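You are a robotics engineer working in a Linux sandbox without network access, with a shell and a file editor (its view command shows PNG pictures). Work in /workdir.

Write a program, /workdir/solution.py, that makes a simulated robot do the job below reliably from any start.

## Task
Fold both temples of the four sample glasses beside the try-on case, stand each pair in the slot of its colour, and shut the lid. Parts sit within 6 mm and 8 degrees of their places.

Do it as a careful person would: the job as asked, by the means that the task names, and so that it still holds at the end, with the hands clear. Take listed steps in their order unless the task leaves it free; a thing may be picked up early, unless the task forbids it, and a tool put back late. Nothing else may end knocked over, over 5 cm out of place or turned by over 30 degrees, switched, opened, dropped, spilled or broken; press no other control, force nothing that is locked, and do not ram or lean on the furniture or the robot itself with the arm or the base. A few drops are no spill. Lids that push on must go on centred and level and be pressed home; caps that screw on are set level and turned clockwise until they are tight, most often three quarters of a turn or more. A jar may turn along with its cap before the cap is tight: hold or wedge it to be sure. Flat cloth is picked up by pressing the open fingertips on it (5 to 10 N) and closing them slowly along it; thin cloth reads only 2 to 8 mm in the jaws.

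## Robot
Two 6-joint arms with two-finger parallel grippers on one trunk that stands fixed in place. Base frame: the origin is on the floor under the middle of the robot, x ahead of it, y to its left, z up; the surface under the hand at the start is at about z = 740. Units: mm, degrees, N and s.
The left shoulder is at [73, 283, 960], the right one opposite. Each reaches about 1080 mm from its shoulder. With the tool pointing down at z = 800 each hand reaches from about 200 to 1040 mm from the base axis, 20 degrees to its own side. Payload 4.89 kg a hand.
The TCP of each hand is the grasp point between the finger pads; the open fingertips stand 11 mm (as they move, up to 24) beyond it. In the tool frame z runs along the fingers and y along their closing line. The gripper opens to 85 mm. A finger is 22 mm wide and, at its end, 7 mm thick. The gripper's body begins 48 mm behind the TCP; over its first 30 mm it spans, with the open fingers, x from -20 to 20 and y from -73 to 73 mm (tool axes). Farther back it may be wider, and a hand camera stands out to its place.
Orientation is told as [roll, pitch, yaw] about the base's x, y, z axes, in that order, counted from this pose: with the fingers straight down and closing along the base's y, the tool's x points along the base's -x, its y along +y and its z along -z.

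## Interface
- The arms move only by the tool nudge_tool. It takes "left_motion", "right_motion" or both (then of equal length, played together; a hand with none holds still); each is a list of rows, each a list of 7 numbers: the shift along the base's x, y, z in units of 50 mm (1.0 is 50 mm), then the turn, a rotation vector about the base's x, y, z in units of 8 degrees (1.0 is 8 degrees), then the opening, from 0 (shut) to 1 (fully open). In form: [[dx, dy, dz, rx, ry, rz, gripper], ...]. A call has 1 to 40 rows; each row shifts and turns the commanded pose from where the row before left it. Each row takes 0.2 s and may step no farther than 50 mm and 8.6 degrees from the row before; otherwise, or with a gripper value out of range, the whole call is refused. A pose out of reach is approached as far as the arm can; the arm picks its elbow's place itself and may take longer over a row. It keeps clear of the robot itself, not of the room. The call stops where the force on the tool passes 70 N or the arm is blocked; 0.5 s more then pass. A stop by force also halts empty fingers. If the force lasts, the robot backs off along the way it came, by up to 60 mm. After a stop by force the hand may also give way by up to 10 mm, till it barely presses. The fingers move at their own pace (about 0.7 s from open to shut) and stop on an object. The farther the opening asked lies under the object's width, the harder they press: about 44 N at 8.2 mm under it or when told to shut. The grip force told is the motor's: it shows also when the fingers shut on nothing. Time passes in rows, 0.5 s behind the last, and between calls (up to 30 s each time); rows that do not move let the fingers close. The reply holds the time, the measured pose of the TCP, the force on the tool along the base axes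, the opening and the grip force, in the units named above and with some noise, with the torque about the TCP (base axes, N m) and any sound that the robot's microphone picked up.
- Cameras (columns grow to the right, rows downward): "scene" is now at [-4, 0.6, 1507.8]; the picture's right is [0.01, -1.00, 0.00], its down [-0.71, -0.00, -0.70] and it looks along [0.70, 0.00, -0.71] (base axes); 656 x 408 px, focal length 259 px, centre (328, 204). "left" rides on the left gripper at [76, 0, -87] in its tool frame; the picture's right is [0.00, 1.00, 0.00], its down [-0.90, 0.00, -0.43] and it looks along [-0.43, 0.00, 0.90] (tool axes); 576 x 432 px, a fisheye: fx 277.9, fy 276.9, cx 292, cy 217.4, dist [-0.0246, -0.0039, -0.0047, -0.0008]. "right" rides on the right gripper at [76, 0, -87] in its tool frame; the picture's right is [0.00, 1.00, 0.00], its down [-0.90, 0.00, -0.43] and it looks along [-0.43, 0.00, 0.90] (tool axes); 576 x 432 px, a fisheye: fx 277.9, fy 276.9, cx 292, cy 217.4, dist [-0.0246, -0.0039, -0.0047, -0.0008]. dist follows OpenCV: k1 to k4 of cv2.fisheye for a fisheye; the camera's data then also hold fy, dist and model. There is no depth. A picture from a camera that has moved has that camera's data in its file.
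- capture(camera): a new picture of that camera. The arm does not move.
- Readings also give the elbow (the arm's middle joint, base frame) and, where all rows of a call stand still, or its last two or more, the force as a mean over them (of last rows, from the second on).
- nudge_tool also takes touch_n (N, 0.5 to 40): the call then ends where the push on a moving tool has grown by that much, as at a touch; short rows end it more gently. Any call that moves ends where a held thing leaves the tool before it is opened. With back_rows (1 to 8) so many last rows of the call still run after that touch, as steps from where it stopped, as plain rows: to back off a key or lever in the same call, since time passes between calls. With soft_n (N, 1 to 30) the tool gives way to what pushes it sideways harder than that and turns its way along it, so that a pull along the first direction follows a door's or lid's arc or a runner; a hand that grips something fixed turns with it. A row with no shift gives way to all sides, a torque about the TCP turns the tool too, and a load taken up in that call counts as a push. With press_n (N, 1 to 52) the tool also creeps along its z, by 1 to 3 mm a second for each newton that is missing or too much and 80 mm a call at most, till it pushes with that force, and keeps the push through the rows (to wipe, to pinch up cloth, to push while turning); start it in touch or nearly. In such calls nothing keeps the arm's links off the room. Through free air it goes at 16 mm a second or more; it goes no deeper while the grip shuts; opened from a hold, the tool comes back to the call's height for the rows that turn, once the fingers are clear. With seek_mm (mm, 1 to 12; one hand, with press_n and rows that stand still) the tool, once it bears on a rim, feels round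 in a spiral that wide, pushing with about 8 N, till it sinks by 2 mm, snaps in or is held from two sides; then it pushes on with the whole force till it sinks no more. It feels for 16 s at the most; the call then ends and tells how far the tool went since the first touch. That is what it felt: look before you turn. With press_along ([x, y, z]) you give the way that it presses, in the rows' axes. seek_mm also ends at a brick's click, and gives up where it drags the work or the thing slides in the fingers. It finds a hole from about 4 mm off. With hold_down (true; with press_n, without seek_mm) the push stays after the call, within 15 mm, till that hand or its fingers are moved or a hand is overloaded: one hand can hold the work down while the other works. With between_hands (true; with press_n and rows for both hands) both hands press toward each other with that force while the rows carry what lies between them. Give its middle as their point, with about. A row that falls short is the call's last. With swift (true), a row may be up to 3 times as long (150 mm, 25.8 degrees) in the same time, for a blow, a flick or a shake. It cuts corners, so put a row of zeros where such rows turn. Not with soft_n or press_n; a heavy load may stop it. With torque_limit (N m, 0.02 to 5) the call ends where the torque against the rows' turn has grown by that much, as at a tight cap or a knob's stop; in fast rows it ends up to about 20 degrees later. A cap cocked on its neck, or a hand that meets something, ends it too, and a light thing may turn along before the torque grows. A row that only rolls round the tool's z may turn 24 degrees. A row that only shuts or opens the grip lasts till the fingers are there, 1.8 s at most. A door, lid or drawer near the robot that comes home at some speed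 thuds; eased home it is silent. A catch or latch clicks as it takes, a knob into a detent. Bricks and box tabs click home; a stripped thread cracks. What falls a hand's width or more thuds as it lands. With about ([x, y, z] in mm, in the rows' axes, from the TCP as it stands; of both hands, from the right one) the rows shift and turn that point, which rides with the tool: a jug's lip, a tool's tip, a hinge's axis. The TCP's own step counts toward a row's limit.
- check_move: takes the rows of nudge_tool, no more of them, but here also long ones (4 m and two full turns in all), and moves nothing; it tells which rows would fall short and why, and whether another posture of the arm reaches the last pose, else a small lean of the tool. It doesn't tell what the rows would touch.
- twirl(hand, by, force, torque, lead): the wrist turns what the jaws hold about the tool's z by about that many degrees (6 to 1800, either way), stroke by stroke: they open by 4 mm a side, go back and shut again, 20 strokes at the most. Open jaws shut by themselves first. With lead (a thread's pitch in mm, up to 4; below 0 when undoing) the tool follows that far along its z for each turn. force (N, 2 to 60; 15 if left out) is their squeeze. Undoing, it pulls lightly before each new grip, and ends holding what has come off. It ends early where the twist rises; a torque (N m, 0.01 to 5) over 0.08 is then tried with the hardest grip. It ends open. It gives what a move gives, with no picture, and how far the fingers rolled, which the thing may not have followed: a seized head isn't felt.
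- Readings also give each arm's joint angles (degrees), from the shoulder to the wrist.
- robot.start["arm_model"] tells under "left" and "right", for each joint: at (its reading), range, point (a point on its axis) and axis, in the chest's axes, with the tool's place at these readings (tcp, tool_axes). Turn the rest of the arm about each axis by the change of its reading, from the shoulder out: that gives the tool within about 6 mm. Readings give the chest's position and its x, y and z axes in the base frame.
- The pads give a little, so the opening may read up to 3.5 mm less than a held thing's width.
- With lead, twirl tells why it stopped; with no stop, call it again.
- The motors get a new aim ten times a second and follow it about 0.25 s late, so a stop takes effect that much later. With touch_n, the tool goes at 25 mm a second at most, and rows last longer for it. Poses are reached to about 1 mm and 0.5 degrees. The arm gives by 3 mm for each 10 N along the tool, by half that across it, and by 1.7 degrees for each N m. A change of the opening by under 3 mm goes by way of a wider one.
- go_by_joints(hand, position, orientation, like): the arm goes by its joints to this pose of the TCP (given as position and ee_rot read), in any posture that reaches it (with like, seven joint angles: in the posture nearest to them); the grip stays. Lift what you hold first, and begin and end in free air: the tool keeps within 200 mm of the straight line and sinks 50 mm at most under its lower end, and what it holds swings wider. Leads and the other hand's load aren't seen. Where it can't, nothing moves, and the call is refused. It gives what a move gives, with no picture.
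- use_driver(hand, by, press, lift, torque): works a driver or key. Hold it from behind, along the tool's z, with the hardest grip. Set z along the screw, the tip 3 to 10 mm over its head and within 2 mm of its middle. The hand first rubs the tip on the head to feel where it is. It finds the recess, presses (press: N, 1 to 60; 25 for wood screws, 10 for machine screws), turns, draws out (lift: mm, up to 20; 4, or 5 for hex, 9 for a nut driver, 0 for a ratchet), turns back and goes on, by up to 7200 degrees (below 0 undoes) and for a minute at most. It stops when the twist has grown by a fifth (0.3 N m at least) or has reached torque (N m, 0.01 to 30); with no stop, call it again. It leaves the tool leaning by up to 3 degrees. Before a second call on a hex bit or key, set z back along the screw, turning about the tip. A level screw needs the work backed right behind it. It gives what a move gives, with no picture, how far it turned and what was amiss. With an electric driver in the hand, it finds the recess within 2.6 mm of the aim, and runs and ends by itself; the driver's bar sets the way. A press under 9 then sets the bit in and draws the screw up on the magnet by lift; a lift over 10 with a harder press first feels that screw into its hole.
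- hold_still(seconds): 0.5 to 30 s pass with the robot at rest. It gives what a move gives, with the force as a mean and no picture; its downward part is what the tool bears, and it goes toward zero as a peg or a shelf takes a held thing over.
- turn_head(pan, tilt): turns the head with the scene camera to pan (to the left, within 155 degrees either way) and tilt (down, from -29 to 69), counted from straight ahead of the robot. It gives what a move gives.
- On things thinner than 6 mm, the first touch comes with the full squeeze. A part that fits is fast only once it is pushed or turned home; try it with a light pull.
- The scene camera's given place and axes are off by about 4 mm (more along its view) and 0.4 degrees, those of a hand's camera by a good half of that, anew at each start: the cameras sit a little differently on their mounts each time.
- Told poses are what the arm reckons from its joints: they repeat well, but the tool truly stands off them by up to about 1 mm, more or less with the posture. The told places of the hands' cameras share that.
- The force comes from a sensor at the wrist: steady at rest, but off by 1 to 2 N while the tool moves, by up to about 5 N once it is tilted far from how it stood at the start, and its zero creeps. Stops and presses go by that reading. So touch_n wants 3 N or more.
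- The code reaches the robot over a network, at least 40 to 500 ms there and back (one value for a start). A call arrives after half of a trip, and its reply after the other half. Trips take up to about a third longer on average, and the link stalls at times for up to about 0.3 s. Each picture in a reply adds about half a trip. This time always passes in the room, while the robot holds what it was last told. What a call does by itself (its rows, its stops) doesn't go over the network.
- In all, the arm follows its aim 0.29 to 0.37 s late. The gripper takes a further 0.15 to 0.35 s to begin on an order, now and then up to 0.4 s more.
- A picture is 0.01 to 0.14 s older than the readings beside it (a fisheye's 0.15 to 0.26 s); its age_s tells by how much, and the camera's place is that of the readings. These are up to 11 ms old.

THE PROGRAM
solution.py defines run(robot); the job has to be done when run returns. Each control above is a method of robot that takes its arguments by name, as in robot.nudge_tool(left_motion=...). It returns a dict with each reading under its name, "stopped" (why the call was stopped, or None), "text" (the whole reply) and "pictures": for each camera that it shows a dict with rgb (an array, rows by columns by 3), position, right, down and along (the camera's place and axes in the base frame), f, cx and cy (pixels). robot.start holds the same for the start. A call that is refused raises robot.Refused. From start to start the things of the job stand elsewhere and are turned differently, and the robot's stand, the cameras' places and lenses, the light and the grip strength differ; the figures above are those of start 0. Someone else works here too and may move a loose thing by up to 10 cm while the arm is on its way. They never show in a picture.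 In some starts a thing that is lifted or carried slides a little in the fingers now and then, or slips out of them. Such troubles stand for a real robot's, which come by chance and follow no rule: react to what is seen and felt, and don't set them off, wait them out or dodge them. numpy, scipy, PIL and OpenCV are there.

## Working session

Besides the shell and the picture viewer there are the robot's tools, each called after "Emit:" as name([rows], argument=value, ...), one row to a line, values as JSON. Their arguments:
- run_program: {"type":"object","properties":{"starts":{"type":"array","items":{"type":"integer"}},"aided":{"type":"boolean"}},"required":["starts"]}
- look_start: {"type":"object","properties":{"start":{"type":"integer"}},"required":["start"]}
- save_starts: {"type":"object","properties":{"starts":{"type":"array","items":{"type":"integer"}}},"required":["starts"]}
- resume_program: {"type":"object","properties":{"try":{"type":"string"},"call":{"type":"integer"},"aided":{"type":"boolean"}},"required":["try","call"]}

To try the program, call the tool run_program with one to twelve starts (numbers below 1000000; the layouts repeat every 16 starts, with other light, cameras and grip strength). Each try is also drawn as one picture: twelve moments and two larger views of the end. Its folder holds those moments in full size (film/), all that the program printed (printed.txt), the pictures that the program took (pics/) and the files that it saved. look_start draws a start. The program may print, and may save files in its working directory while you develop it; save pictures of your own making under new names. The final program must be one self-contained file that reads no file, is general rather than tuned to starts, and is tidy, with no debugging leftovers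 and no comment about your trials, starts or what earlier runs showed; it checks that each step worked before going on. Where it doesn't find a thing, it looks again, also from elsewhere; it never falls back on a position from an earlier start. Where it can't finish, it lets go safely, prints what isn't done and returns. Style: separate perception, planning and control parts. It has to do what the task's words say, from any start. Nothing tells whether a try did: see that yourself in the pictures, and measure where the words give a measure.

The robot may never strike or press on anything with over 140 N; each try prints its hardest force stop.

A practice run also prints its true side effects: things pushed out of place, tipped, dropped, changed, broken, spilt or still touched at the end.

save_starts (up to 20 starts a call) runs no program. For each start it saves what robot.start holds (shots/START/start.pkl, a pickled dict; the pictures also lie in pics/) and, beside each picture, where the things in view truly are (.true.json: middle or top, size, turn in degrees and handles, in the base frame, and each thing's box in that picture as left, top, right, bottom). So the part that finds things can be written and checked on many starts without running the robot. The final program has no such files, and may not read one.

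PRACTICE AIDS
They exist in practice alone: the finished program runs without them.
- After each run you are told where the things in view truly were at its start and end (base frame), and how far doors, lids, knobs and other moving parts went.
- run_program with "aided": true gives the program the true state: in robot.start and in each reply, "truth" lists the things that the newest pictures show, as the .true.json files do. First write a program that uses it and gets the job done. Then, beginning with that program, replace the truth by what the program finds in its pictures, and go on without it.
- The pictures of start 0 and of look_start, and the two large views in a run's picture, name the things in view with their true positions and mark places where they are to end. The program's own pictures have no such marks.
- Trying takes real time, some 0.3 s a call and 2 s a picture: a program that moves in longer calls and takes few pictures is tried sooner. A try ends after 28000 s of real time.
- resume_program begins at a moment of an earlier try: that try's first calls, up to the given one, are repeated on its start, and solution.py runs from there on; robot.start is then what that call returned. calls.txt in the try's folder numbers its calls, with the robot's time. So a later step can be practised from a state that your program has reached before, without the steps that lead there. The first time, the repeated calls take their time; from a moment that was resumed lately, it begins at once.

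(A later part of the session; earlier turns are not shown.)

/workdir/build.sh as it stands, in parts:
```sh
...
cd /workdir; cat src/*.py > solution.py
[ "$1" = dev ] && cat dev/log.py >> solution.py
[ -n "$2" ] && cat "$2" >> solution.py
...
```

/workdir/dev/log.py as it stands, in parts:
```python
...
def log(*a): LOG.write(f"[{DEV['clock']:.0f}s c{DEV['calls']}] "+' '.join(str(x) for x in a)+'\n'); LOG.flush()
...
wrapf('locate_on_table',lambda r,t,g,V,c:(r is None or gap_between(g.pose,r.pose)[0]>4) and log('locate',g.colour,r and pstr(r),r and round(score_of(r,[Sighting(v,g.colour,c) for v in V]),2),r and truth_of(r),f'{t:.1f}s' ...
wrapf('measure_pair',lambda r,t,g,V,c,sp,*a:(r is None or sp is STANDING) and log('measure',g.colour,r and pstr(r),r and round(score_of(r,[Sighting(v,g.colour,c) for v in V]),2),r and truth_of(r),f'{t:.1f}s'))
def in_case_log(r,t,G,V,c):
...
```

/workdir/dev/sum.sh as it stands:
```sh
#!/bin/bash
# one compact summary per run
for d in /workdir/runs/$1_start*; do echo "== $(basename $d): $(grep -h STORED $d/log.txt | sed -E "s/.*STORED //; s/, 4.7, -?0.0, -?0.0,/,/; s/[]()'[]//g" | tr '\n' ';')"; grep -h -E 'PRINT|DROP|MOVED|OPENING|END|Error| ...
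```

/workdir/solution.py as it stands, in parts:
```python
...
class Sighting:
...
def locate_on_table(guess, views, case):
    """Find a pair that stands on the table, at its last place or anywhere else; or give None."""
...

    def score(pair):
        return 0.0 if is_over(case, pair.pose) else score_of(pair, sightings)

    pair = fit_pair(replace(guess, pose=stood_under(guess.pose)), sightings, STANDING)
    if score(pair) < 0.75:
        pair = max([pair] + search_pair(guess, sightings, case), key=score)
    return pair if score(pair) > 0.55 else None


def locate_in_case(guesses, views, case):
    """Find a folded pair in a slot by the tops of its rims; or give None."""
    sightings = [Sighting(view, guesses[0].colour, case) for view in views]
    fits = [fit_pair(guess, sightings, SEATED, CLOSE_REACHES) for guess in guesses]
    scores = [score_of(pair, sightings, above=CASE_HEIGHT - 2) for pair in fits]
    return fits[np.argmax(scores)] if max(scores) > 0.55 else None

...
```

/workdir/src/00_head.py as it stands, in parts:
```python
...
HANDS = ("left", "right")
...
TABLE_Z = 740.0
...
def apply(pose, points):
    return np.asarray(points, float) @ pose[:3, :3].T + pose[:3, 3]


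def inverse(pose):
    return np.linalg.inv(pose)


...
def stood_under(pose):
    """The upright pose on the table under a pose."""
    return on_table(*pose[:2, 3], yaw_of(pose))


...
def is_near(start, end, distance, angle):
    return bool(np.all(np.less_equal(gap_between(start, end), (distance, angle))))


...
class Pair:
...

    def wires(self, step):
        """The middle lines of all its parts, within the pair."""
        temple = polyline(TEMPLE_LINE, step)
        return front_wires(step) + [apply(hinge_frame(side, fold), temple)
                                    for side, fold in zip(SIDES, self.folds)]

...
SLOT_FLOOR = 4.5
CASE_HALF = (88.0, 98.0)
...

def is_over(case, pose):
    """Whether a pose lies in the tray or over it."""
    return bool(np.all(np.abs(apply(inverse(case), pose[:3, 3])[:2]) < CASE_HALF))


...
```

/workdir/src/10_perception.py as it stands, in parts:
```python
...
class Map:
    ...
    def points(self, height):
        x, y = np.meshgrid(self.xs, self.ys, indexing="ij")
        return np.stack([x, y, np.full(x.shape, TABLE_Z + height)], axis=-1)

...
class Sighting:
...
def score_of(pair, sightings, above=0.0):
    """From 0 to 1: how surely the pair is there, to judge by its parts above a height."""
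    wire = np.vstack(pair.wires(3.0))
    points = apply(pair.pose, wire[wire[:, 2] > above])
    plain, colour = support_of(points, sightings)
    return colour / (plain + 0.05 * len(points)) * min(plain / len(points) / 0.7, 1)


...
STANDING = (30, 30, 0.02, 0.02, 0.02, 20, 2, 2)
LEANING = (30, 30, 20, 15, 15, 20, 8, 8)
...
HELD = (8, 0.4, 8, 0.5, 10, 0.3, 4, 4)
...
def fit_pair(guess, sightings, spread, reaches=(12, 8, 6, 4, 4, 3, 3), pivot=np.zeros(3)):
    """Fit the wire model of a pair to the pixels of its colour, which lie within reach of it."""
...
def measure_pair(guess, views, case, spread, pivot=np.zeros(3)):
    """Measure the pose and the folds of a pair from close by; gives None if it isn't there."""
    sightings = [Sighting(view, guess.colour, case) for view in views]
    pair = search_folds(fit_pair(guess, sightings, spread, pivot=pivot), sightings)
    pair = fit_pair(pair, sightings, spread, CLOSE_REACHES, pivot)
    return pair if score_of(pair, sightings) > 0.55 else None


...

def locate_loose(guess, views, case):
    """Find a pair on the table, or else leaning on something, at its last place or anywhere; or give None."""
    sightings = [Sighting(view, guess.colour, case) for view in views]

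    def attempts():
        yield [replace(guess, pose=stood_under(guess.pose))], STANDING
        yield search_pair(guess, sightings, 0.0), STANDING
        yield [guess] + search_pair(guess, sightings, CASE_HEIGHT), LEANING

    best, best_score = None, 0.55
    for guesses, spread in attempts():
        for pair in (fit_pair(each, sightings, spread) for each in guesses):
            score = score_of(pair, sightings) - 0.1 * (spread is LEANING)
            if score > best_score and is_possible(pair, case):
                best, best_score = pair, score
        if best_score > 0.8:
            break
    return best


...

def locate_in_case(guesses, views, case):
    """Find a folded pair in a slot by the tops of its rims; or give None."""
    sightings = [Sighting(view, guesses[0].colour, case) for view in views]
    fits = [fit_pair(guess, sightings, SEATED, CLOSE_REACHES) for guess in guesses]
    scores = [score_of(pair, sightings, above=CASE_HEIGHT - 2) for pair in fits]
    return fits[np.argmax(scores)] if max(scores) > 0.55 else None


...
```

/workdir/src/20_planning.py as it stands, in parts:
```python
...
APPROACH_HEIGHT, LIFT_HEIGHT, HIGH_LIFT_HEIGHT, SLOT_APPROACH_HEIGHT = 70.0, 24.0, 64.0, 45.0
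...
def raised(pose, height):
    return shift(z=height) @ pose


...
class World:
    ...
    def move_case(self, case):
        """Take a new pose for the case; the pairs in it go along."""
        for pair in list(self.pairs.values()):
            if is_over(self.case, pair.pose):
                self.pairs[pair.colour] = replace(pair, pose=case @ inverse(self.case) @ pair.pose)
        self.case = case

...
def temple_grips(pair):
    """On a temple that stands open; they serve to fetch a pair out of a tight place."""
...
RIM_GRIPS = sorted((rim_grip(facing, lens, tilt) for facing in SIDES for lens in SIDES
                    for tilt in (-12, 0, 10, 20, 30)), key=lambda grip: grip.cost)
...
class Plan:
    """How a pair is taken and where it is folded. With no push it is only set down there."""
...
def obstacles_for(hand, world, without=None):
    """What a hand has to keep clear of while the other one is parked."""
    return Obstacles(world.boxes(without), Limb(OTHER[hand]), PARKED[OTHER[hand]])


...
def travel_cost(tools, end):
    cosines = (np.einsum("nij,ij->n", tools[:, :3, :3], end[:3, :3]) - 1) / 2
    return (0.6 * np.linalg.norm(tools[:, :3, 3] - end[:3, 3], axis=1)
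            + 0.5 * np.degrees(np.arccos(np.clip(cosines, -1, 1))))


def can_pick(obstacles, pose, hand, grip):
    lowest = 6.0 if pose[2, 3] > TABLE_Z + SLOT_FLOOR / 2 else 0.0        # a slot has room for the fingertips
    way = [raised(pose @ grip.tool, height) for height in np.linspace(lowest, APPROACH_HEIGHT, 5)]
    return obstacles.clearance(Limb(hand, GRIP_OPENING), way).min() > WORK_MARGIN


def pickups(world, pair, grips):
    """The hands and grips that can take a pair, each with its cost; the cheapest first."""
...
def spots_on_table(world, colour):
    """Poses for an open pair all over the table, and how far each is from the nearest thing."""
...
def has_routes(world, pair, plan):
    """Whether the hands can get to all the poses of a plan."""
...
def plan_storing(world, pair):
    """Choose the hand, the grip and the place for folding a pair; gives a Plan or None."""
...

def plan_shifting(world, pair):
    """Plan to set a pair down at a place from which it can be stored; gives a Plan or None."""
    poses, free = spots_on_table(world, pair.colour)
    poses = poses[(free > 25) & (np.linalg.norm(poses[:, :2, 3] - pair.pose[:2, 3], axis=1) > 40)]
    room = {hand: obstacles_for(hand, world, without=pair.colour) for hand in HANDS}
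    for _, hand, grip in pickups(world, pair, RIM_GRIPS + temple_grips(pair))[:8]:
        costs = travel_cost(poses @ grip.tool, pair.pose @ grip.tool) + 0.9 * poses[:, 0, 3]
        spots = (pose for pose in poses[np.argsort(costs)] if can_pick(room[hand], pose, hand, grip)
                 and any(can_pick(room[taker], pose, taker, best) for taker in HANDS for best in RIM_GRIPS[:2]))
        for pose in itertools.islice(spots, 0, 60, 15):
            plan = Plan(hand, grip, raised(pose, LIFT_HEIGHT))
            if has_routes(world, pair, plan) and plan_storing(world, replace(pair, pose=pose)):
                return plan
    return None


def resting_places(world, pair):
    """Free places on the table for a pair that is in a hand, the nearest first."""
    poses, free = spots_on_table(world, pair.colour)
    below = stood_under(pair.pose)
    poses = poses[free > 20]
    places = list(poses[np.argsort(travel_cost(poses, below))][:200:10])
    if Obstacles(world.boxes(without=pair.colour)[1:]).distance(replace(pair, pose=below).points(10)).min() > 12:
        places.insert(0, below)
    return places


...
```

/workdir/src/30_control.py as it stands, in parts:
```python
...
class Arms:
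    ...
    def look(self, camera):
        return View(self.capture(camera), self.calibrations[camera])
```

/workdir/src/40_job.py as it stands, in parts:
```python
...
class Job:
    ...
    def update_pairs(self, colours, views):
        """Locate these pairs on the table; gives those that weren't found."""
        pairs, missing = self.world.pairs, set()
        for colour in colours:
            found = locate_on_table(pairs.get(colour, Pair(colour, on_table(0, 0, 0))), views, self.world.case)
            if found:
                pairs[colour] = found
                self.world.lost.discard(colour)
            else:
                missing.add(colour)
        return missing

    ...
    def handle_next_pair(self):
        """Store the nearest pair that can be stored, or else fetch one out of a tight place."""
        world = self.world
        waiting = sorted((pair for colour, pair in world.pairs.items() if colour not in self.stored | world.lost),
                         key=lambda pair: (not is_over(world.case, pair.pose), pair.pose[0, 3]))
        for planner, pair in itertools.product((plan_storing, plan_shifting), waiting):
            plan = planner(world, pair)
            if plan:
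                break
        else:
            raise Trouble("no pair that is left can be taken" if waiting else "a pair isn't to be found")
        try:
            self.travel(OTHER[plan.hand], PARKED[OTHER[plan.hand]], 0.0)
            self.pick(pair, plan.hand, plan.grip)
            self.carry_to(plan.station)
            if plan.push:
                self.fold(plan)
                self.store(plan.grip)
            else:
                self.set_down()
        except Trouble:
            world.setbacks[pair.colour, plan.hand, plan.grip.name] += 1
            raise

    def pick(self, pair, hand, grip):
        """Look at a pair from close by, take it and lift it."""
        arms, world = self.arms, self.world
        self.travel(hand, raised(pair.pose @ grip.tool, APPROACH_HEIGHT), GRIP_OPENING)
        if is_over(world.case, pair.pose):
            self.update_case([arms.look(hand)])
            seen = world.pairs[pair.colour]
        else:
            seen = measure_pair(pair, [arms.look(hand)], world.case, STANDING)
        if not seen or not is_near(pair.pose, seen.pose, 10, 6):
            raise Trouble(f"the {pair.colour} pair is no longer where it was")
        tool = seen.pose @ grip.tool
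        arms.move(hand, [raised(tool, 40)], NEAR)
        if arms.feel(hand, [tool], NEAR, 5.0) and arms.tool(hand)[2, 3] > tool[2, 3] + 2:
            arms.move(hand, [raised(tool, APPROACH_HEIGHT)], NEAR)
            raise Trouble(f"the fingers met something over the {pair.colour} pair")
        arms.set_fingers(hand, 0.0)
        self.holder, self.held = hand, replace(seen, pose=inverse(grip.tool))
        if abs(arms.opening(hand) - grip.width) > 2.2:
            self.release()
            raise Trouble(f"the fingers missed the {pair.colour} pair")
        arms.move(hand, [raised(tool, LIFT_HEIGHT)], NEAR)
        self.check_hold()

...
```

```bash
cd /workdir && python3 - <<'E'
p='src/10_perception.py'; s=open(p).read()
a=s.index('    best, best_score = None, 0.55\n'); b=s.index('def locate_in_case(')
s=s[:a]+'''    def score(pair):
        if pair.is_on_table():
            return score_of(pair, sightings) * (is_over(case, pair.points(5.0)).mean() < 0.1)
        return (score_of(pair, sightings) - 0.1) * (pair.pose[2, 2] > 0.8)

    fits = []
    for guesses, spread in attempts():
        fits += [fit_pair(each, sightings, spread) for each in guesses]
        best = max(fits, key=score)
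        if score(best) > 0.8:
            break
    return best if score(best) > 0.55 else None


'''+s[b:]
open(p,'w').write(s)
p='src/00_head.py'; s=open(p).read()
s=s.replace('''def is_over(case, pose):
    """Whether a pose lies in the tray or over it."""
    return bool(np.all(np.abs(apply(inverse(case), pose[:3, 3])[:2]) < CASE_HALF))
''','''def is_over(case, points):
    """For each point, whether it lies in the tray or over it."""
    return np.all(np.abs(apply(inverse(case), points)[..., :2]) < CASE_HALF, axis=-1)


def is_in_slot(case, pair):
    return is_over(case, pair.pose[:3, 3]) and min(pair.folds) > 60 and pair.pose[2, 3] < TABLE_Z + SLOT_FLOOR + 7
''')
s=s.replace('''    def wires(self, step):
        """The middle''','''    def is_on_table(self):
        return is_near(self.pose, stood_under(self.pose), 1, 1)

    def wires(self, step):
        """The middle''')
open(p,'w').write(s)
p='src/20_planning.py'; s=open(p).read()
s=s.replace("if is_over(self.case, pair.pose):","if is_over(self.case, pair.pose[:3, 3]):")
a=s.index('def plan_shifting('); b=s.index('def resting_places(')
s=s[:a]+'''def plan_shifting(world, pair):
    """Plan to set a pair down at a place from which it can be stored; gives a Plan or None."""
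    poses, free = spots_on_table(world, pair.colour)
    poses = poses[(free > 25) & (np.linalg.norm(poses[:, :2, 3] - pair.pose[:2, 3], axis=1) > 40)]
    room = {hand: obstacles_for(hand, world, without=pair.colour) for hand in HANDS}

    def candidates():
        for _, hand, grip in pickups(world, pair, RIM_GRIPS + temple_grips(pair)):
            costs = travel_cost(poses @ grip.tool, pair.pose @ grip.tool) + 0.9 * poses[:, 0, 3]
            spots = (pose for pose in poses[np.argsort(costs)] if can_pick(room[hand], pose, hand, grip)
                     and any(can_pick(room[taker], pose, taker, best) for taker in HANDS for best in RIM_GRIPS[:2]))
            for pose in itertools.islice(spots, 0, 45, 15):
                yield Plan(hand, grip, raised(pose, LIFT_HEIGHT))

    for plan in itertools.islice(candidates(), 15):
        if has_routes(world, pair, plan) and plan_storing(world, replace(pair, pose=stood_under(plan.station))):
            return plan
    return None


'''+s[b:]
open(p,'w').write(s)
p='src/40_job.py'; s=open(p).read()
s=s.replace("locate_on_table(","locate_loose(")
s=s.replace('"""Locate these pairs on the table; gives','"""Locate these pairs outside the slots; gives')
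s=s.replace("key=lambda pair: (not is_over(world.case, pair.pose), pair.pose[0, 3]))","key=lambda pair: (pair.is_on_table(), pair.pose[0, 3]))")
s=s.replace('''        if is_over(world.case, pair.pose):
            self.update_case''','''        if is_in_slot(world.case, pair):
            self.update_case''')
s=s.replace("seen = measure_pair(pair, [arms.look(hand)], world.case, STANDING)","seen = measure_pair(pair, [arms.look(hand)], world.case, STANDING if pair.is_on_table() else LEANING)")
open(p,'w').write(s)
p='dev/log.py'; s=open(p).read()
s=s.replace("locate_on_table","locate_loose").replace("(r is None or sp is STANDING)","(r is None or sp is not HELD)")
open(p,'w').write(s)
E
grep -n "is_over" src/*.py; sed -n '/^def can_pick/,/^def pickups/p' src/20_planning.py; ./build.sh dev dev/drop.py
```

```text
src/00_head.py:223:def is_over(case, points):
src/00_head.py:229:    return is_over(case, pair.pose[:3, 3]) and min(pair.folds) > 60 and pair.pose[2, 3] < TABLE_Z + SLOT_FLOOR + 7
src/10_perception.py:418:            return score_of(pair, sightings) * (is_over(case, pair.points(5.0)).mean() < 0.1)
src/20_planning.py:122:            if is_over(self.case, pair.pose[:3, 3]):
def can_pick(obstacles, pose, hand, grip):
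    lowest = 6.0 if pose[2, 3] > TABLE_Z + SLOT_FLOOR / 2 else 0.0        # a slot has room for the fingertips
    way = [raised(pose @ grip.tool, height) for height in np.linspace(lowest, APPROACH_HEIGHT, 5)]
    return obstacles.clearance(Limb(hand, GRIP_OPENING), way).min() > WORK_MARGIN


def pickups(world, pair, grips):
1717 solution.py
```

Emit:
run_program(starts=[12,14,21,26], aided=true)

```text
start 12: the program ran to its end; ended at 743 s after 263 calls; force stops 0; side effects: none; picture: runs/017_start12/film.png
truly, at the start (base frame, mm): try-on case middle [787.0, 13.0, 753.0], turned -105.0 degrees; sample glasses middle [849.0, -184.0, 758.0], turned -164.0 degrees; sample glasses middle [642.0, 205.0, 758.0], turned 14.0 degrees; sample glasses middle [654.0, -145.0, 758.0], turned 178.0 degrees; sample glasses middle [891.0, 182.0, 758.0], turned 3.0 degrees; yellow left temple middle [557.0, 257.0, 747.0], turned to 0.0 degrees (shut 0.0, open 89.0); teal right temple middle [581.0, -213.0, 747.0], turned to 0.0 degrees (shut 0.0, open 89.0); yellow right temple middle [692.0, 292.0, 747.0], turned to 0.0 degrees (shut 0.0, open 89.0); teal left temple middle [721.0, -219.0, 747.0], turned to 0.0 degrees (shut 0.0, open 89.0); edging block middle [613.0, -400.0, 756.0], turned -90.0 degrees; edging block middle [658.0, -400.0, 756.0], turned -90.0 degrees; edging block middle [703.0, -400.0, 756.0], turned -90.0 degrees; job ticket middle [745.0, -412.0, 773.0], turned -90.0 degrees; purple left temple middle [817.0, 249.0, 747.0], turned to 0.0 degrees (shut 0.0, open 89.0); red right temple middle [801.0, -271.0, 747.0], turned to 0.0 degrees (shut 0.0, open 89.0); tinted blank middle [628.0, -477.0, 764.0], turned -55.0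 degrees
truly, at the end (base frame, mm): try-on case middle [787.0, 13.0, 753.0], turned -105.0 degrees; sample glasses middle [723.0, 36.0, 787.0], turned -124.0 degrees; sample glasses middle [794.0, 31.0, 763.0], turned -16.0 degrees; sample glasses middle [779.0, -12.0, 763.0], turned -15.0 degrees; sample glasses middle [891.0, 182.0, 758.0], turned 3.0 degrees; edging block middle [613.0, -400.0, 756.0], turned -90.0 degrees; tinted blank middle [628.0, -477.0, 764.0], turned -55.0 degrees; thumb nut middle [627.0, 485.0, 747.0], turned -90.0 degrees; edging block middle [658.0, -400.0, 756.0], turned -90.0 degrees; edging block middle [703.0, -400.0, 756.0], turned -90.0 degrees; tinted blank middle [713.0, -477.0, 764.0], turned -115.0 degrees; job ticket middle [745.0, -412.0, 773.0], turned -90.0 degrees; telescope bridge middle [664.0, 565.0, 753.0], turned -90.0 degrees; blank board middle [723.0, -443.0, 750.0], turned -90.0 degrees; marker arm middle [649.0, 655.0, 750.0], turned -90.0 degrees; tinted blank middle [798.0, -477.0, 764.0], turned -30.0 degrees
truly, parts that move: yellow left temple turns from 0 (shut) to 89 (open) degrees: 0 at the start, 0 to 89 on the way, 88.9 at the end; teal right temple turns from 0 (shut) to 89 (open) degrees: 0 at the start, 0 to 89 on the way, 89 at the end; yellow right temple turns from 0 (shut) to 89 (open) degrees: 0 at the start, 0 to 85.2 on the way, 84 at the end; teal left temple turns from 0 (shut) to 89 (open) degrees: 0 at the start, 0 to 85.2 on the way, 85.2 at the end; purple left temple turns from 0 (shut) to 89 (open) degrees: 0 at the start, 0 to 0 on the way, -0 at the end; red right temple turns from 0 (shut) to 89 (open) degrees: 0 at the start, 0 to 0.3 on the way, 0.3 at the end; purple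 right temple turns from 0 (shut) to 89 (open) degrees: 0 at the start, 0 to 0 on the way, -0 at the end; try-on case lid turns from 0 (shut) to 112 (open) degrees: 112 at the start, 112 to 112 on the way, 112 at the end
Trouble: the yellow pair isn't in the fingers.
Trouble: the fingers missed the yellow pair.
Trouble: the teal pair isn't in the fingers.
Trouble: the fingers missed the teal pair.
Trouble: the red pair isn't in the fingers.
Trouble: the red pair is no longer where it was.
Trouble: the fingers missed the red pair.
Trouble: the fingers missed the red pair.
Trouble: the fingers missed the red pair.
Trouble: the red pair is no longer where it was.
Not done: the red pair isn't in its slot; the purple pair isn't in its slot; the lid isn't shut.

start 14: the program ran to its end; ended at 1129 s after 430 calls; force stops 0; side effects: none; picture: runs/017_start14/film.png
truly, at the start (base frame, mm): try-on case middle [736.0, -44.0, 753.0], turned -108.0 degrees; sample glasses middle [800.0, -265.0, 758.0], turned -150.0 degrees; sample glasses middle [607.0, 123.0, 758.0], turned -4.0 degrees; sample glasses middle [643.0, -219.0, 758.0], turned 178.0 degrees; sample glasses middle [791.0, 126.0, 758.0], turned -9.0 degrees; yellow left temple middle [543.0, 199.0, 747.0], turned to 0.0 degrees (shut 0.0, open 89.0); yellow right temple middle [682.0, 189.0, 747.0], turned to 0.0 degrees (shut 0.0, open 89.0); teal right temple middle [571.0, -289.0, 747.0], turned to 0.0 degrees (shut 0.0, open 89.0); purple left temple middle [733.0, 208.0, 747.0], turned to 0.0 degrees (shut 0.0, open 89.0); teal left temple middle [711.0, -293.0, 747.0], turned to 0.0 degrees (shut 0.0, open 89.0); thumb nut middle [577.0, 385.0, 747.0], turned -90.0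 degrees; edging block middle [563.0, -500.0, 756.0], turned -90.0 degrees; edging block middle [608.0, -500.0, 756.0], turned -90.0 degrees; red right temple middle [775.0, -362.0, 747.0], turned to -0.0 degrees (shut 0.0, open 89.0); edging block middle [653.0, -500.0, 756.0], turned -90.0 degrees; job ticket middle [695.0, -512.0, 773.0], turned -90.0 degrees
truly, at the end (base frame, mm): try-on case middle [736.0, -44.0, 753.0], turned -108.0 degrees; sample glasses middle [755.0, 23.0, 763.0], turned -16.0 degrees; sample glasses middle [741.0, -23.0, 763.0], turned -18.0 degrees; sample glasses middle [729.0, -63.0, 763.0], turned 163.0 degrees; sample glasses middle [712.0, -114.0, 763.0], turned -17.0 degrees; edging block middle [563.0, -500.0, 756.0], turned -90.0 degrees; thumb nut middle [577.0, 385.0, 747.0], turned -90.0 degrees; edging block middle [608.0, -500.0, 756.0], turned -90.0 degrees; tinted blank middle [578.0, -577.0, 764.0], turned -55.0 degrees; telescope bridge middle [614.0, 465.0, 753.0], turned -90.0 degrees; marker arm middle [599.0, 555.0, 750.0], turned -90.0 degrees; edging block middle [653.0, -500.0, 756.0], turned -90.0 degrees; job ticket middle [695.0, -512.0, 773.0], turned -90.0 degrees; tinted blank middle [663.0, -577.0, 764.0], turned -115.0 degrees; blank board middle [673.0, -543.0, 750.0], turned -90.0 degrees; eyepiece middle [752.0, 475.0, 756.0], turned -90.0 degrees
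truly, parts that move: yellow left temple turns from 0 (shut) to 89 (open) degrees: 0 at the start, 0 to 85.2 on the way, 85.1 at the end; yellow right temple turns from 0 (shut) to 89 (open) degrees: 0 at the start, 0 to 89 on the way, 89 at the end; teal right temple turns from 0 (shut) to 89 (open) degrees: 0 at the start, 0 to 89 on the way, 89 at the end; purple left temple turns from 0 (shut) to 89 (open) degrees: 0 at the start, 0 to 85.2 on the way, 85.2 at the end; teal left temple turns from 0 (shut) to 89 (open) degrees: 0 at the start, 0 to 85.2 on the way, 85.2 at the end; red right temple turns from 0 (shut) to 89 (open) degrees: -0 at the start, -0 to 89 on the way, 89 at the end; purple right temple turns from 0 (shut) to 89 (open) degrees: 0 at the start, 0 to 89 on the way, 89 at the end; try-on case lid turns from 0 (shut) to 112 (open) degrees: 112 at the start, -0 to 112 on the way, -0 at the end
Trouble: the yellow pair isn't in the fingers.
Trouble: the yellow pair is no longer where it was.
Trouble: the purple pair isn't in the fingers.
Trouble: the fingers missed the purple pair.
Trouble: the purple pair is no longer where it was.
Trouble: the red pair isn't in the fingers.
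Trouble: the red pair is no longer where it was.
Trouble: the teal pair isn't in the fingers.
All four pairs are stored and the lid is shut.

start 21: the program ran to its end; ended at 1028 s after 393 calls; force stops 0; side effects: none; picture: runs/017_start21/film.png
truly, at the start (base frame, mm): try-on case middle [669.0, -33.0, 753.0], turned -43.0 degrees; sample glasses middle [741.0, -225.0, 758.0], turned 175.0 degrees; sample glasses middle [551.0, 172.0, 758.0], turned 5.0 degrees; sample glasses middle [552.0, -210.0, 758.0], turned 178.0 degrees; sample glasses middle [773.0, 178.0, 758.0], turned 3.0 degrees; teal left temple middle [619.0, -284.0, 747.0], turned to 0.0 degrees (shut 0.0, open 89.0); job ticket middle [645.0, -462.0, 773.0], turned -90.0 degrees; red right temple middle [665.0, -290.0, 747.0], turned to 0.0 degrees (shut 0.0, open 89.0); edging block middle [603.0, -450.0, 756.0], turned -90.0 degrees; edging block middle [558.0, -450.0, 756.0], turned -90.0 degrees; teal right temple middle [479.0, -279.0, 747.0], turned to 0.0 degrees (shut 0.0, open 89.0); edging block middle [513.0, -450.0, 756.0], turned -90.0 degrees; job ticket middle [715.0, -462.0, 773.0], turned -90.0 degrees; blank board middle [623.0, -493.0, 750.0], turned -90.0 degrees; tinted blank middle [613.0, -527.0, 764.0], turned -115.0 degrees; job ticket middle [750.0, -462.0, 773.0], turned -90.0 degrees
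truly, at the end (base frame, mm): try-on case middle [669.0, -33.0, 753.0], turned -43.0 degrees; sample glasses middle [594.0, 145.0, 748.0], turned 96.0 degrees; sample glasses middle [652.0, -19.0, 763.0], turned 48.0 degrees; sample glasses middle [683.0, -48.0, 763.0], turned -133.0 degrees; sample glasses middle [719.0, -80.0, 763.0], turned -134.0 degrees; edging block middle [513.0, -450.0, 756.0], turned -90.0 degrees; thumb nut middle [527.0, 435.0, 747.0], turned -90.0 degrees; tinted blank middle [528.0, -527.0, 764.0], turned -55.0 degrees; edging block middle [558.0, -450.0, 756.0], turned -90.0 degrees; edging block middle [603.0, -450.0, 756.0], turned -90.0 degrees; telescope bridge middle [564.0, 515.0, 753.0], turned -90.0 degrees; job ticket middle [645.0, -462.0, 773.0], turned -90.0 degrees; tinted blank middle [613.0, -527.0, 764.0], turned -115.0 degrees; red right temple middle [577.0, 198.0, 818.0], turned to 13.1 degrees (shut 0.0, open 89.0); blank board middle [623.0, -493.0, 750.0], turned -90.0 degrees; marker arm middle [549.0, 605.0, 750.0], turned -90.0 degrees
truly, parts that move: teal left temple turns from 0 (shut) to 89 (open) degrees: 0 at the start, 0 to 89 on the way, 89 at the end; red right temple turns from 0 (shut) to 89 (open) degrees: 0 at the start, 0 to 13.1 on the way, 13.1 at the end; teal right temple turns from 0 (shut) to 89 (open) degrees: 0 at the start, 0 to 85.2 on the way, 85.2 at the end; try-on case lid turns from 0 (shut) to 112 (open) degrees: 112 at the start, 112 to 112 on the way, 112 at the end; purple right temple turns from 0 (shut) to 89 (open) degrees: 0 at the start, 0 to 85.2 on the way, 85.2 at the end; yellow right temple turns from 0 (shut) to 89 (open) degrees: -0 at the start, -0 to 89 on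 the way, 89 at the end; purple left temple turns from 0 (shut) to 89 (open) degrees: 0 at the start, 0 to 89 on the way, 89 at the end; red left temple turns from 0 (shut) to 89 (open) degrees: 0 at the start, 0 to 0.7 on the way, 0 at the end
Trouble: the teal pair isn't in the fingers.
Trouble: the yellow pair isn't in the fingers.
Trouble: the fingers missed the yellow pair.
Trouble: the red pair isn't in the fingers.
Trouble: the left hand didn't arrive: stopped in row 9 (left hand): the held thing left the tool; the commanded pose is now the measured one.
Trouble: a pair isn't to be found.
Trouble: a pair isn't to be found.
Trouble: a pair isn't to be found.
Trouble: a pair isn't to be found.
Trouble: a pair isn't to be found.
Trouble: a pair isn't to be found.
Not done: the red pair isn't in its slot; the lid isn't shut.

start 26: the program ran to its end; ended at 961 s after 371 calls; force stops 0; side effects: none; picture: runs/017_start26/film.png
truly, at the start (base frame, mm): try-on case middle [734.0, -54.0, 753.0], turned -83.0 degrees; sample glasses middle [786.0, -254.0, 758.0], turned 170.0 degrees; sample glasses middle [636.0, 173.0, 758.0], turned 10.0 degrees; sample glasses middle [598.0, -256.0, 758.0], turned -168.0 degrees; sample glasses middle [819.0, 130.0, 758.0], turned 1.0 degrees; teal right temple middle [544.0, -340.0, 747.0], turned to 0.0 degrees (shut 0.0, open 89.0); yellow left temple middle [554.0, 231.0, 747.0], turned to 0.0 degrees (shut 0.0, open 89.0); teal left temple middle [681.0, -312.0, 747.0], turned to 0.0 degrees (shut 0.0, open 89.0); red right temple middle [705.0, -312.0, 747.0], turned to 0.0 degrees (shut 0.0, open 89.0); yellow right temple middle [692.0, 256.0, 747.0], turned to 0.0 degrees (shut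 0.0, open 89.0); edging block middle [563.0, -500.0, 756.0], turned -90.0 degrees; edging block middle [608.0, -500.0, 756.0], turned -90.0 degrees; purple left temple middle [748.0, 200.0, 747.0], turned to -0.0 degrees (shut 0.0, open 89.0); edging block middle [653.0, -500.0, 756.0], turned -90.0 degrees; thumb nut middle [577.0, 385.0, 747.0], turned -90.0 degrees; job ticket middle [695.0, -512.0, 773.0], turned -90.0 degrees
truly, at the end (base frame, mm): try-on case middle [734.0, -54.0, 753.0], turned -83.0 degrees; sample glasses middle [726.0, 22.0, 763.0], turned -173.0 degrees; sample glasses middle [730.0, -27.0, 763.0], turned -173.0 degrees; sample glasses middle [737.0, -80.0, 763.0], turned 7.0 degrees; sample glasses middle [744.0, -127.0, 763.0], turned 7.0 degrees; edging block middle [563.0, -500.0, 756.0], turned -90.0 degrees; thumb nut middle [577.0, 385.0, 747.0], turned -90.0 degrees; edging block middle [608.0, -500.0, 756.0], turned -90.0 degrees; tinted blank middle [578.0, -577.0, 764.0], turned -55.0 degrees; telescope bridge middle [614.0, 465.0, 753.0], turned -90.0 degrees; marker arm middle [599.0, 555.0, 750.0], turned -90.0 degrees; edging block middle [653.0, -500.0, 756.0], turned -90.0 degrees; job ticket middle [695.0, -512.0, 773.0], turned -90.0 degrees; tinted blank middle [663.0, -577.0, 764.0], turned -115.0 degrees; blank board middle [673.0, -543.0, 750.0], turned -90.0 degrees; eyepiece middle [752.0, 475.0, 756.0], turned -90.0 degrees
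truly, parts that move: teal right temple turns from 0 (shut) to 89 (open) degrees: 0 at the start, 0 to 85.2 on the way, 85.2 at the end; yellow left temple turns from 0 (shut) to 89 (open) degrees: 0 at the start, 0 to 89 on the way, 88.8 at the end; teal left temple turns from 0 (shut) to 89 (open) degrees: 0 at the start, 0 to 89 on the way, 89 at the end; red right temple turns from 0 (shut) to 89 (open) degrees: 0 at the start, 0 to 89 on the way, 88.9 at the end; yellow right temple turns from 0 (shut) to 89 (open) degrees: 0 at the start, 0 to 85.2 on the way, 84.6 at the end; purple left temple turns from 0 (shut) to 89 (open) degrees: -0 at the start, -0 to 85.2 on the way, 85.2 at the end; try-on case lid turns from 0 (shut) to 112 (open) degrees: 112 at the start, -0 to 112 on the way, -0 at the end; purple right temple turns from 0 (shut) to 89 (open) degrees: -0 at the start, -0 to 89 on the way, 89 at the end
Trouble: the teal pair isn't in the fingers.
Trouble: the yellow pair isn't in the fingers.
Trouble: the fingers missed the yellow pair.
Trouble: the fingers missed the teal pair.
Trouble: the red pair isn't in the fingers.
Trouble: the fingers missed the red pair.
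Trouble: the purple pair isn't in the fingers.
Trouble: the left hand didn't arrive: stopped in row 8 (left hand): the held thing left the tool; the commanded pose is now the measured one.
Trouble: the purple pair is no longer where it was.
All four pairs are stored and the lid is shut.
```

```bash
cd /workdir && dev/sum.sh 017 170 | grep -v -E "OPENING|isn't in the fingers"
```

```text
== 017_start12: yellow, 0.1, 22.8, 1.3;teal, -1.3, -26.2, 0.2;
[86s c23] DROP yellow from [-115.5, 84.6, 80.1, 0.0, 0.0, -28.5] -> ([-132.9, 74.7, 15.1, -3.6, -11.6, -37.8], 'lean', 12, (1.5, 0.7))
[140s c41] PRINT Trouble: the fingers missed the yellow pair.
[321s c105] DROP teal from [16.5, 74.8, 74.8, 0.0, 0.0, 128.8] -> ([23.3, 112.2, 20.5, -18.7, 9.3, 131.0], 'lean', 17, (0.3, 1.0))
[369s c123] PRINT Trouble: the fingers missed the teal pair.
[547s c189] MOVED yellow [793.0, 35.0, 744.7] -14 -> [794.0, 32.0, 744.7] -16 lean 0
[547s c189] DROP red from [-74.9, 0.1, 67.7, -0.0, -0.0, -106.1] -> ([-69.8, 9.0, 28.7, 0.4, 1.3, -112.6], 'lean', 1, (0.7, 0.1))
[581s c202] PRINT Trouble: the red pair is no longer where it was.
[624s c218] PRINT Trouble: the fingers missed the red pair.
[666s c234] PRINT Trouble: the fingers missed the red pair.
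[707s c250] PRINT Trouble: the fingers missed the red pair.
[736s c261] PRINT Trouble: the red pair is no longer where it was.
[743s c263] PRINT Not done: the red pair isn't in its slot; the purple pair isn't in its slot; the lid isn't shut.
[743s c263] END {'yellow', 'teal'} False cpu 110
== 017_start14: yellow, -1.7, 21.5, 0.1;purple, -0.9, -74.9, 0.2;red, -2.0, 70.9, 0.5;teal, -0.8, -20.2, -179.4;
[89s c30] DROP yellow from [-12.2, -100.4, 56.0, 0.0, 0.0, -6.0] -> ([-12.9, -101.4, 25.7, 0.0, 0.0, -6.8], 'lean', 0, (0.1, 0.9))
[163s c54] PRINT Trouble: the yellow pair is no longer where it was.
[391s c141] DROP purple from [-118.7, -64.0, 74.3, 0.0, 0.0, -30.7] -> ([-126.4, -65.9, 16.1, -3.6, -12.0, -35.6], 'lean', 12, (0.4, 3.1))
[473s c171] PRINT Trouble: the fingers missed the purple pair.
[504s c182] PRINT Trouble: the purple pair is no longer where it was.
[694s c258] DROP red from [-65.9, -103.1, 66.3, -0.0, -0.0, -131.1] -> ([-71.7, -104.8, 40.7, 1.0, 2.8, -133.0], 'lean', 2, (0.9, 0.7))
[765s c283] PRINT Trouble: the red pair is no longer where it was.
[956s c359] DROP teal from [-89.4, 69.5, 80.4, -0.0, -0.0, -179.3] -> ([-103.2, 71.2, 21.5, 26.0, 1.1, -170.6], 'lean', 17, (3.4, 7.6))
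[1129s c430] PRINT All four pairs are stored and the lid is shut.
[1129s c430] END {'red', 'teal', 'purple', 'yellow'} True cpu 242
== 017_start21: teal, -1.4, -20.5, 179.8;yellow, -1.4, 22.0, 0.4;purple, -0.3, -68.6, 178.9;
[82s c29] DROP teal from [-80.5, -105.5, 57.5, 0.0, 0.0, 67.8] -> ([-80.4, -107.0, 37.8, -17.6, -12.0, 73.2], 'lean', 20, (0.2, 0.2))
[130s c49] MOVED red [741.0, -225.0, 739.7] 175 -> [615.0, -220.0, 761.7] 175 lean 0
[130s c50] MOVED red [615.0, -220.0, 761.7] 175 -> [741.0, -225.0, 739.7] 175 lean 0
[148s c56] MOVED red [741.0, -225.0, 739.7] 175 -> [615.0, -220.0, 761.7] 175 lean 0
[166s c64] MOVED red [615.0, -220.0, 761.7] 175 -> [741.0, -225.0, 739.7] 175 lean 0
[237s c95] DROP yellow from [-64.5, -50.5, 72.8, 0.0, 0.0, 7.9] -> ([-64.7, -49.4, 25.7, -0.8, 0.0, -0.8], 'lean', 1, (0.5, 0.0))
[280s c113] PRINT Trouble: the fingers missed the yellow pair.
[289s c118] MOVED yellow [660.2, -113.2, 765.7] 46 -> [659.4, -113.0, 770.2] 47 lean 14
[456s c187] DROP red from [33.9, 107.5, 77.7, 0.0, 0.0, 73.4] -> ([63.8, 189.0, 8.2, 84.3, 39.0, 38.6], 'lean', 91, (0.7, 13.1))
[545s c218] PRINT Trouble: the left hand didn't arrive: stopped in row 9 (left hand): the held thing left the tool; the commanded pose is now the measured one.
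[757s c297] PRINT Trouble: a pair isn't to be found.
[810s c316] PRINT Trouble: a pair isn't to be found.
[863s c335] PRINT Trouble: a pair isn't to be found.
[915s c354] PRINT Trouble: a pair isn't to be found.
[969s c373] PRINT Trouble: a pair isn't to be found.
[1023s c392] PRINT Trouble: a pair isn't to be found.
[1028s c393] PRINT Not done: the red pair isn't in its slot; the lid isn't shut.
[1028s c393] END {'teal', 'yellow', 'purple'} False cpu 242
== 017_start26: yellow, -0.7, 27.3, 179.9;teal, -0.2, -26.2, -0.1;red, 1.1, 74.4, -179.7;purple, 1.0, -73.7, 0.7;
[70s c22] DROP teal from [-11.5, -119.8, 71.6, 0.0, 0.0, 145.9] -> ([-13.1, -133.9, 4.7, -4.9, 1.2, 157.0], 'lean', 4, (2.8, 0.8))
[119s c43] DROP yellow from [-115.3, -35.4, 52.8, 0.0, 0.0, 32.2] -> ([-133.5, -34.2, 14.0, 3.1, -10.8, 39.3], 'lean', 11, (5.0, 3.2))
[166s c61] PRINT Trouble: the fingers missed the yellow pair.
[330s c123] PRINT Trouble: the fingers missed the teal pair.
[493s c187] DROP red from [-90.0, 92.3, 62.2, 0.0, 0.0, 116.4] -> ([-85.6, 103.5, 25.1, -12.9, -5.4, 119.7], 'lean', 12, (0.5, 2.1))
[537s c205] PRINT Trouble: the fingers missed the red pair.
[697s c270] DROP purple from [31.1, 33.1, 77.7, 0.0, 0.0, 18.8] -> ([25.7, 49.6, 38.2, -13.4, 2.5, 25.7], 'lean', 14, (0.9, 0.3))
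[742s c288] PRINT Trouble: the left hand didn't arrive: stopped in row 8 (left hand): the held thing left the tool; the commanded pose is now the measured one.
[776s c301] PRINT Trouble: the purple pair is no longer where it was.
[961s c371] PRINT All four pairs are stored and the lid is shut.
[961s c371] END {'purple', 'yellow', 'teal', 'red'} True cpu 119
```

```bash
cd /workdir && for s in 12 14 26; do grep -h -E "locate|measure|missed|no longer|OPENING|picked|plan_" runs/017_start$s/log.txt | grep -v -E "lean 0.0|rows 2 |plan_storing .* None" | sed -E 's/\[[-0-9., ]*\] yaw [-0-9.]* //; s/folds \[[-0-9., ]*\]//' | cut -c1-150 | head -34; echo; done
```

```text
[14s c9] plan_storing yellow left grip [41.4, -1.3, 49.3] st push 310 cost 334 0.6s
[67s c18] picked, opening 7.6
[104s c31] locate yellow lean 12.8  0.88 | true [-1.4, 1.5, 0.4, -0.5, 0.9, 0.8] (1.5, 0.7) 4.7s
[104s c31] plan_storing yellow right grip [41.4, -1.3, 49.3] st push 310 cost 427 0.5s
[128s c36] measure yellow lean 13.2  0.84 | true [-5.5, 1.0, -5.8, 1.2, 1.3, 0.1] (1.5, 0.7) 0.2s
[140s c41] PRINT Trouble: the fingers missed the yellow pair.
[152s c47] locate yellow lean 12.6  0.88 | true [-1.5, 1.5, -0.3, -0.7, 0.6, 1.0] (1.5, 0.9) 4.9s
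[152s c47] plan_storing yellow left grip [-41.4, -1.3, 49.3] st push 230 cost 523 0.3s
[176s c52] measure yellow lean 11.5  0.91 | true [2.0, 1.3, -6.6, 2.2, -0.7, 0.4] (1.5, 0.9) 0.3s
[185s c56] picked, opening 6.4
[280s c92] plan_storing teal right grip [-41.4, -1.3, 49.3] st push 230 cost 378 1.1s
[311s c101] picked, opening 7.6
[338s c113] locate teal lean 17.9  0.8 | true [2.4, -0.1, -1.1, 0.2, -1.3, 0.8] (0.3, 1.0) 4.8s
[338s c113] plan_storing teal left grip [-41.4, -1.3, 49.3] st push 230 cost 709 0.8s
[357s c118] measure teal lean 18.9  0.86 | true [7.1, 0.9, -8.0, 1.5, -2.3, 0.3] (0.3, 1.0) 0.2s
[369s c123] PRINT Trouble: the fingers missed the teal pair.
[381s c129] locate teal lean 17.9  0.79 | true [1.9, 0.7, -1.3, 0.1, -1.1, 0.8] (0.1, 0.7) 4.7s
[381s c129] plan_storing teal left grip [-44.5, -1.0, 49.3] st push 230 cost 855 1.2s
[400s c134] measure teal lean 18.4  0.88 | true [5.4, 1.5, -6.3, 1.4, -1.5, 0.4] (0.1, 0.7) 0.2s
[410s c138] picked, opening 6.4
[514s c176] plan_storing red right grip [41.4, -1.3, 49.3] st push 310 cost 558 1.6s
[538s c185] picked, opening 7.6
[564s c197] locate red lean 2.3  0.97 | true [-1.2, 0.9, -2.3, 1.4, -0.0, -0.1] (0.7, 0.1) 4.9s
[564s c197] plan_storing red left grip [41.4, -1.3, 49.3] st push 310 cost 478 0.6s
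[581s c202] measure red lean 6.3  0.91 | true [-6.1, 2.0, -11.2, 5.5, 2.4, -0.2] (0.7, 0.1) 0.3s
[581s c202] PRINT Trouble: the red pair is no longer where it was.
[593s c208] plan_storing red left grip [-41.4, -1.3, 49.3] st push 230 cost 553 0.4s
[612s c213] measure red lean 4.6  0.95 | true [3.2, 1.3, -6.1, 3.0, -1.9, -0.2] (0.7, 0.1) 0.2s
[624s c218] PRINT Trouble: the fingers missed the red pair.
[636s c224] locate red lean 2.3  0.97 | true [-0.7, 0.0, -2.4, 1.1, -0.4, -0.2] (0.1, 0.2) 4.5s
[636s c224] plan_storing red right grip [44.5, -1.0, 49.3] st push 310 cost 588 1.0s
[654s c229] measure red lean 4.6  0.94 | true [-5.9, 0.7, -7.5, 3.9, 1.3, -0.0] (0.1, 0.2) 0.2s
[666s c234] PRINT Trouble: the fingers missed the red pair.
[677s c240] locate red lean 2.1  0.97 | true [-0.3, 1.1, -2.1, 1.0, -0.4, -0.1] (0.1, 0.1) 4.2s

[12s c9] locate teal None None None 11.0s
[12s c9] locate yellow lean 0.7  0.8 | true [0.4, -0.4, -1.2, 0.3, -0.6, -0.2] (0.0, 0.0) 12.9s
[63s c18] plan_storing yellow left grip [-41.4, -1.3, 49.3] st push 230 cost 461 0.4s
[72s c22] measure yellow lean 0.7  0.92 | true [-0.4, 0.6, -1.2, 0.3, -0.6, 0.4] (0.0, 0.0) 0.3s
[81s c26] picked, opening 7.1
[103s c38] locate teal None None None 4.7s
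[103s c38] locate yellow lean 0.9  0.83 | true [-0.2, 0.4, 0.4, 0.9, 0.1, 0.2] (0.1, 0.9) 5.3s
[123s c42] locate teal None None None 10.2s
[156s c51] plan_storing yellow right grip [-41.4, -1.3, 49.3] st push 230 cost 437 0.4s
[163s c54] measure yellow lean 2.7  0.89 | true [5.4, 0.4, -10.6, 2.4, -1.3, -0.2] (0.1, 0.9) 0.2s
[163s c54] PRINT Trouble: the yellow pair is no longer where it was.
[173s c60] locate teal None None None 4.7s
[192s c64] locate teal None None None 8.7s
[223s c73] plan_storing yellow right grip [-44.5, -1.0, 49.3] st push 230 cost 556 0.5s
[230s c76] measure yellow lean 2.1  0.87 | true [4.4, 0.4, -7.7, 2.0, -0.3, -0.1] (0.1, 0.9) 0.3s
[238s c80] picked, opening 6.5
[322s c117] locate teal None None None 4.7s
[336s c121] locate teal None None None 8.9s
[368s c130] plan_storing purple right grip [-41.4, -1.3, 49.3] st push 230 cost 466 0.8s
[383s c137] picked, opening 7.5
[405s c149] locate purple lean 12.0  0.96 | true [1.1, -0.2, 0.1, 0.2, -0.3, 0.7] (0.4, 3.1) 5.9s
[405s c149] locate teal None None None 5.6s
[421s c153] locate teal None None None 9.2s
[453s c162] plan_storing purple left grip [-41.4, -1.3, 49.3] st push 230 cost 497 0.6s
[462s c166] measure purple lean 9.7  0.94 | true [3.1, -0.5, -5.7, 1.6, -2.7, -0.2] (0.4, 3.1) 0.2s
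[473s c171] PRINT Trouble: the fingers missed the purple pair.
[483s c177] locate purple lean 12.1  0.96 | true [1.7, 0.3, -0.3, 0.1, -0.6, 1.0] (2.6, 3.0) 4.5s
[483s c177] plan_storing purple right grip [41.4, -1.3, 49.3] st push 310 cost 567 0.6s
[504s c182] measure purple lean 15.1  0.91 | true [-7.6, 0.8, -8.7, 2.1, 2.1, 0.4] (2.6, 3.0) 0.2s
[504s c182] PRINT Trouble: the purple pair is no longer where it was.
[516s c188] plan_storing purple right grip [-44.5, -1.0, 49.3] st push 230 cost 573 2.1s
[538s c193] measure purple lean 11.1  0.94 | true [3.3, 0.6, -4.9, 1.8, -1.9, -0.1] (2.6, 3.0) 0.2s
[546s c197] picked, opening 6.5
[630s c234] locate teal None None None 4.7s

[13s c9] plan_storing teal left grip [41.4, -1.3, 49.3] st push 295 cost 461 0.9s
[63s c18] picked, opening 7.6
[85s c30] plan_storing yellow left grip [-41.4, -1.3, 49.3] st push 230 cost 436 0.4s
[110s c39] picked, opening 7.6
[134s c51] locate yellow lean 11.3  0.93 | true [0.8, 0.7, -2.3, 0.8, 0.2, 0.6] (0, 3.2) 5.2s
[134s c51] locate teal lean 3.3  0.75 | true [-0.5, -0.1, -1.1, -0.7, 0.5, 0.1] (2.8, 0.8) 4.8s
[134s c51] plan_storing yellow right grip [-41.4, -1.3, 49.3] st push 230 cost 332 0.3s
[155s c56] measure yellow lean 10.6  0.91 | true [4.3, 1.7, -11.1, 3.3, -1.2, 0.5] (5.0, 3.2) 0.2s
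[166s c61] PRINT Trouble: the fingers missed the yellow pair.
[176s c67] locate yellow lean 11.2  0.91 | true [0.7, 0.9, -2.5, 0.5, 0.1, 0.2] (0, 3.3) 6.3s
[176s c67] plan_storing yellow left grip [41.4, -1.3, 49.3] st push 310 cost 535 0.4s
[202s c72] measure yellow lean 12.3  0.92 | true [-4.7, -1.4, -7.3, 1.0, 1.2, -0.1] (5.0, 3.3) 0.3s
[210s c76] picked, opening 6.5
[298s c113] plan_storing teal right grip [-41.4, -1.3, 49.3] st push 230 cost 473 1.3s
[318s c118] measure teal lean 6.1  0.9 | true [3.6, 1.1, -8.4, 1.9, -2.2, -0.1] (2.8, 0.8) 0.2s
[330s c123] PRINT Trouble: the fingers missed the teal pair.
[342s c129] locate teal lean 3.3  0.76 | true [-0.2, -0.1, -1.4, -0.5, 0.4, 0.3] (2.8, 0.8) 5.4s
[342s c129] plan_storing teal right grip [-44.5, -1.0, 49.3] st push 230 cost 529 1.5s
[363s c134] measure teal lean 5.4  0.91 | true [3.5, 0.7, -7.0, 1.8, -1.5, 0.3] (2.8, 0.8) 0.2s
[372s c138] picked, opening 6.5
[460s c174] plan_storing red right grip [-41.4, -1.3, 49.3] st push 230 cost 394 1.6s
[484s c183] picked, opening 7.6
[510s c195] locate red lean 10.7  0.97 | true [0.6, 0.4, -1.2, -0.9, 0.3, 0.1] (0.5, 2.1) 4.7s
[510s c195] plan_storing red left grip [41.4, -1.3, 49.3] st push 310 cost 368 0.3s
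[526s c200] measure red lean 9.9  0.93 | true [-5.5, 0.5, -7.4, -0.4, 2.5, -0.1] (0.5, 2.1) 0.2s
[537s c205] PRINT Trouble: the fingers missed the red pair.
[546s c211] locate red lean 10.5  0.97 | true [0.7, -0.4, -1.3, -1.1, 0.3, 0.7] (0.5, 2.1) 4.5s
[546s c211] plan_storing red right grip [41.4, -1.3, 49.3] st push 310 cost 485 0.6s
[563s c216] measure red lean 9.5  0.93 | true [-3.3, -0.1, -5.9, -0.8, 2.4, 0.2] (0.5, 2.1) 0.3s
[573s c220] picked, opening 6.5
[667s c257] plan_storing purple right grip [-41.4, -1.3, 49.3] st push 230 cost 434 0.9s
[689s c266] picked, opening 7.6
[712s c278] locate purple lean 13.8  0.97 | true [0.3, 0.6, -2.0, 0.4, 0.2, 0.0] (0.9, 0.3) 4.9s
[712s c278] plan_storing purple left grip [41.4, -1.3, 49.3] st push 310 cost 455 0.4s
```

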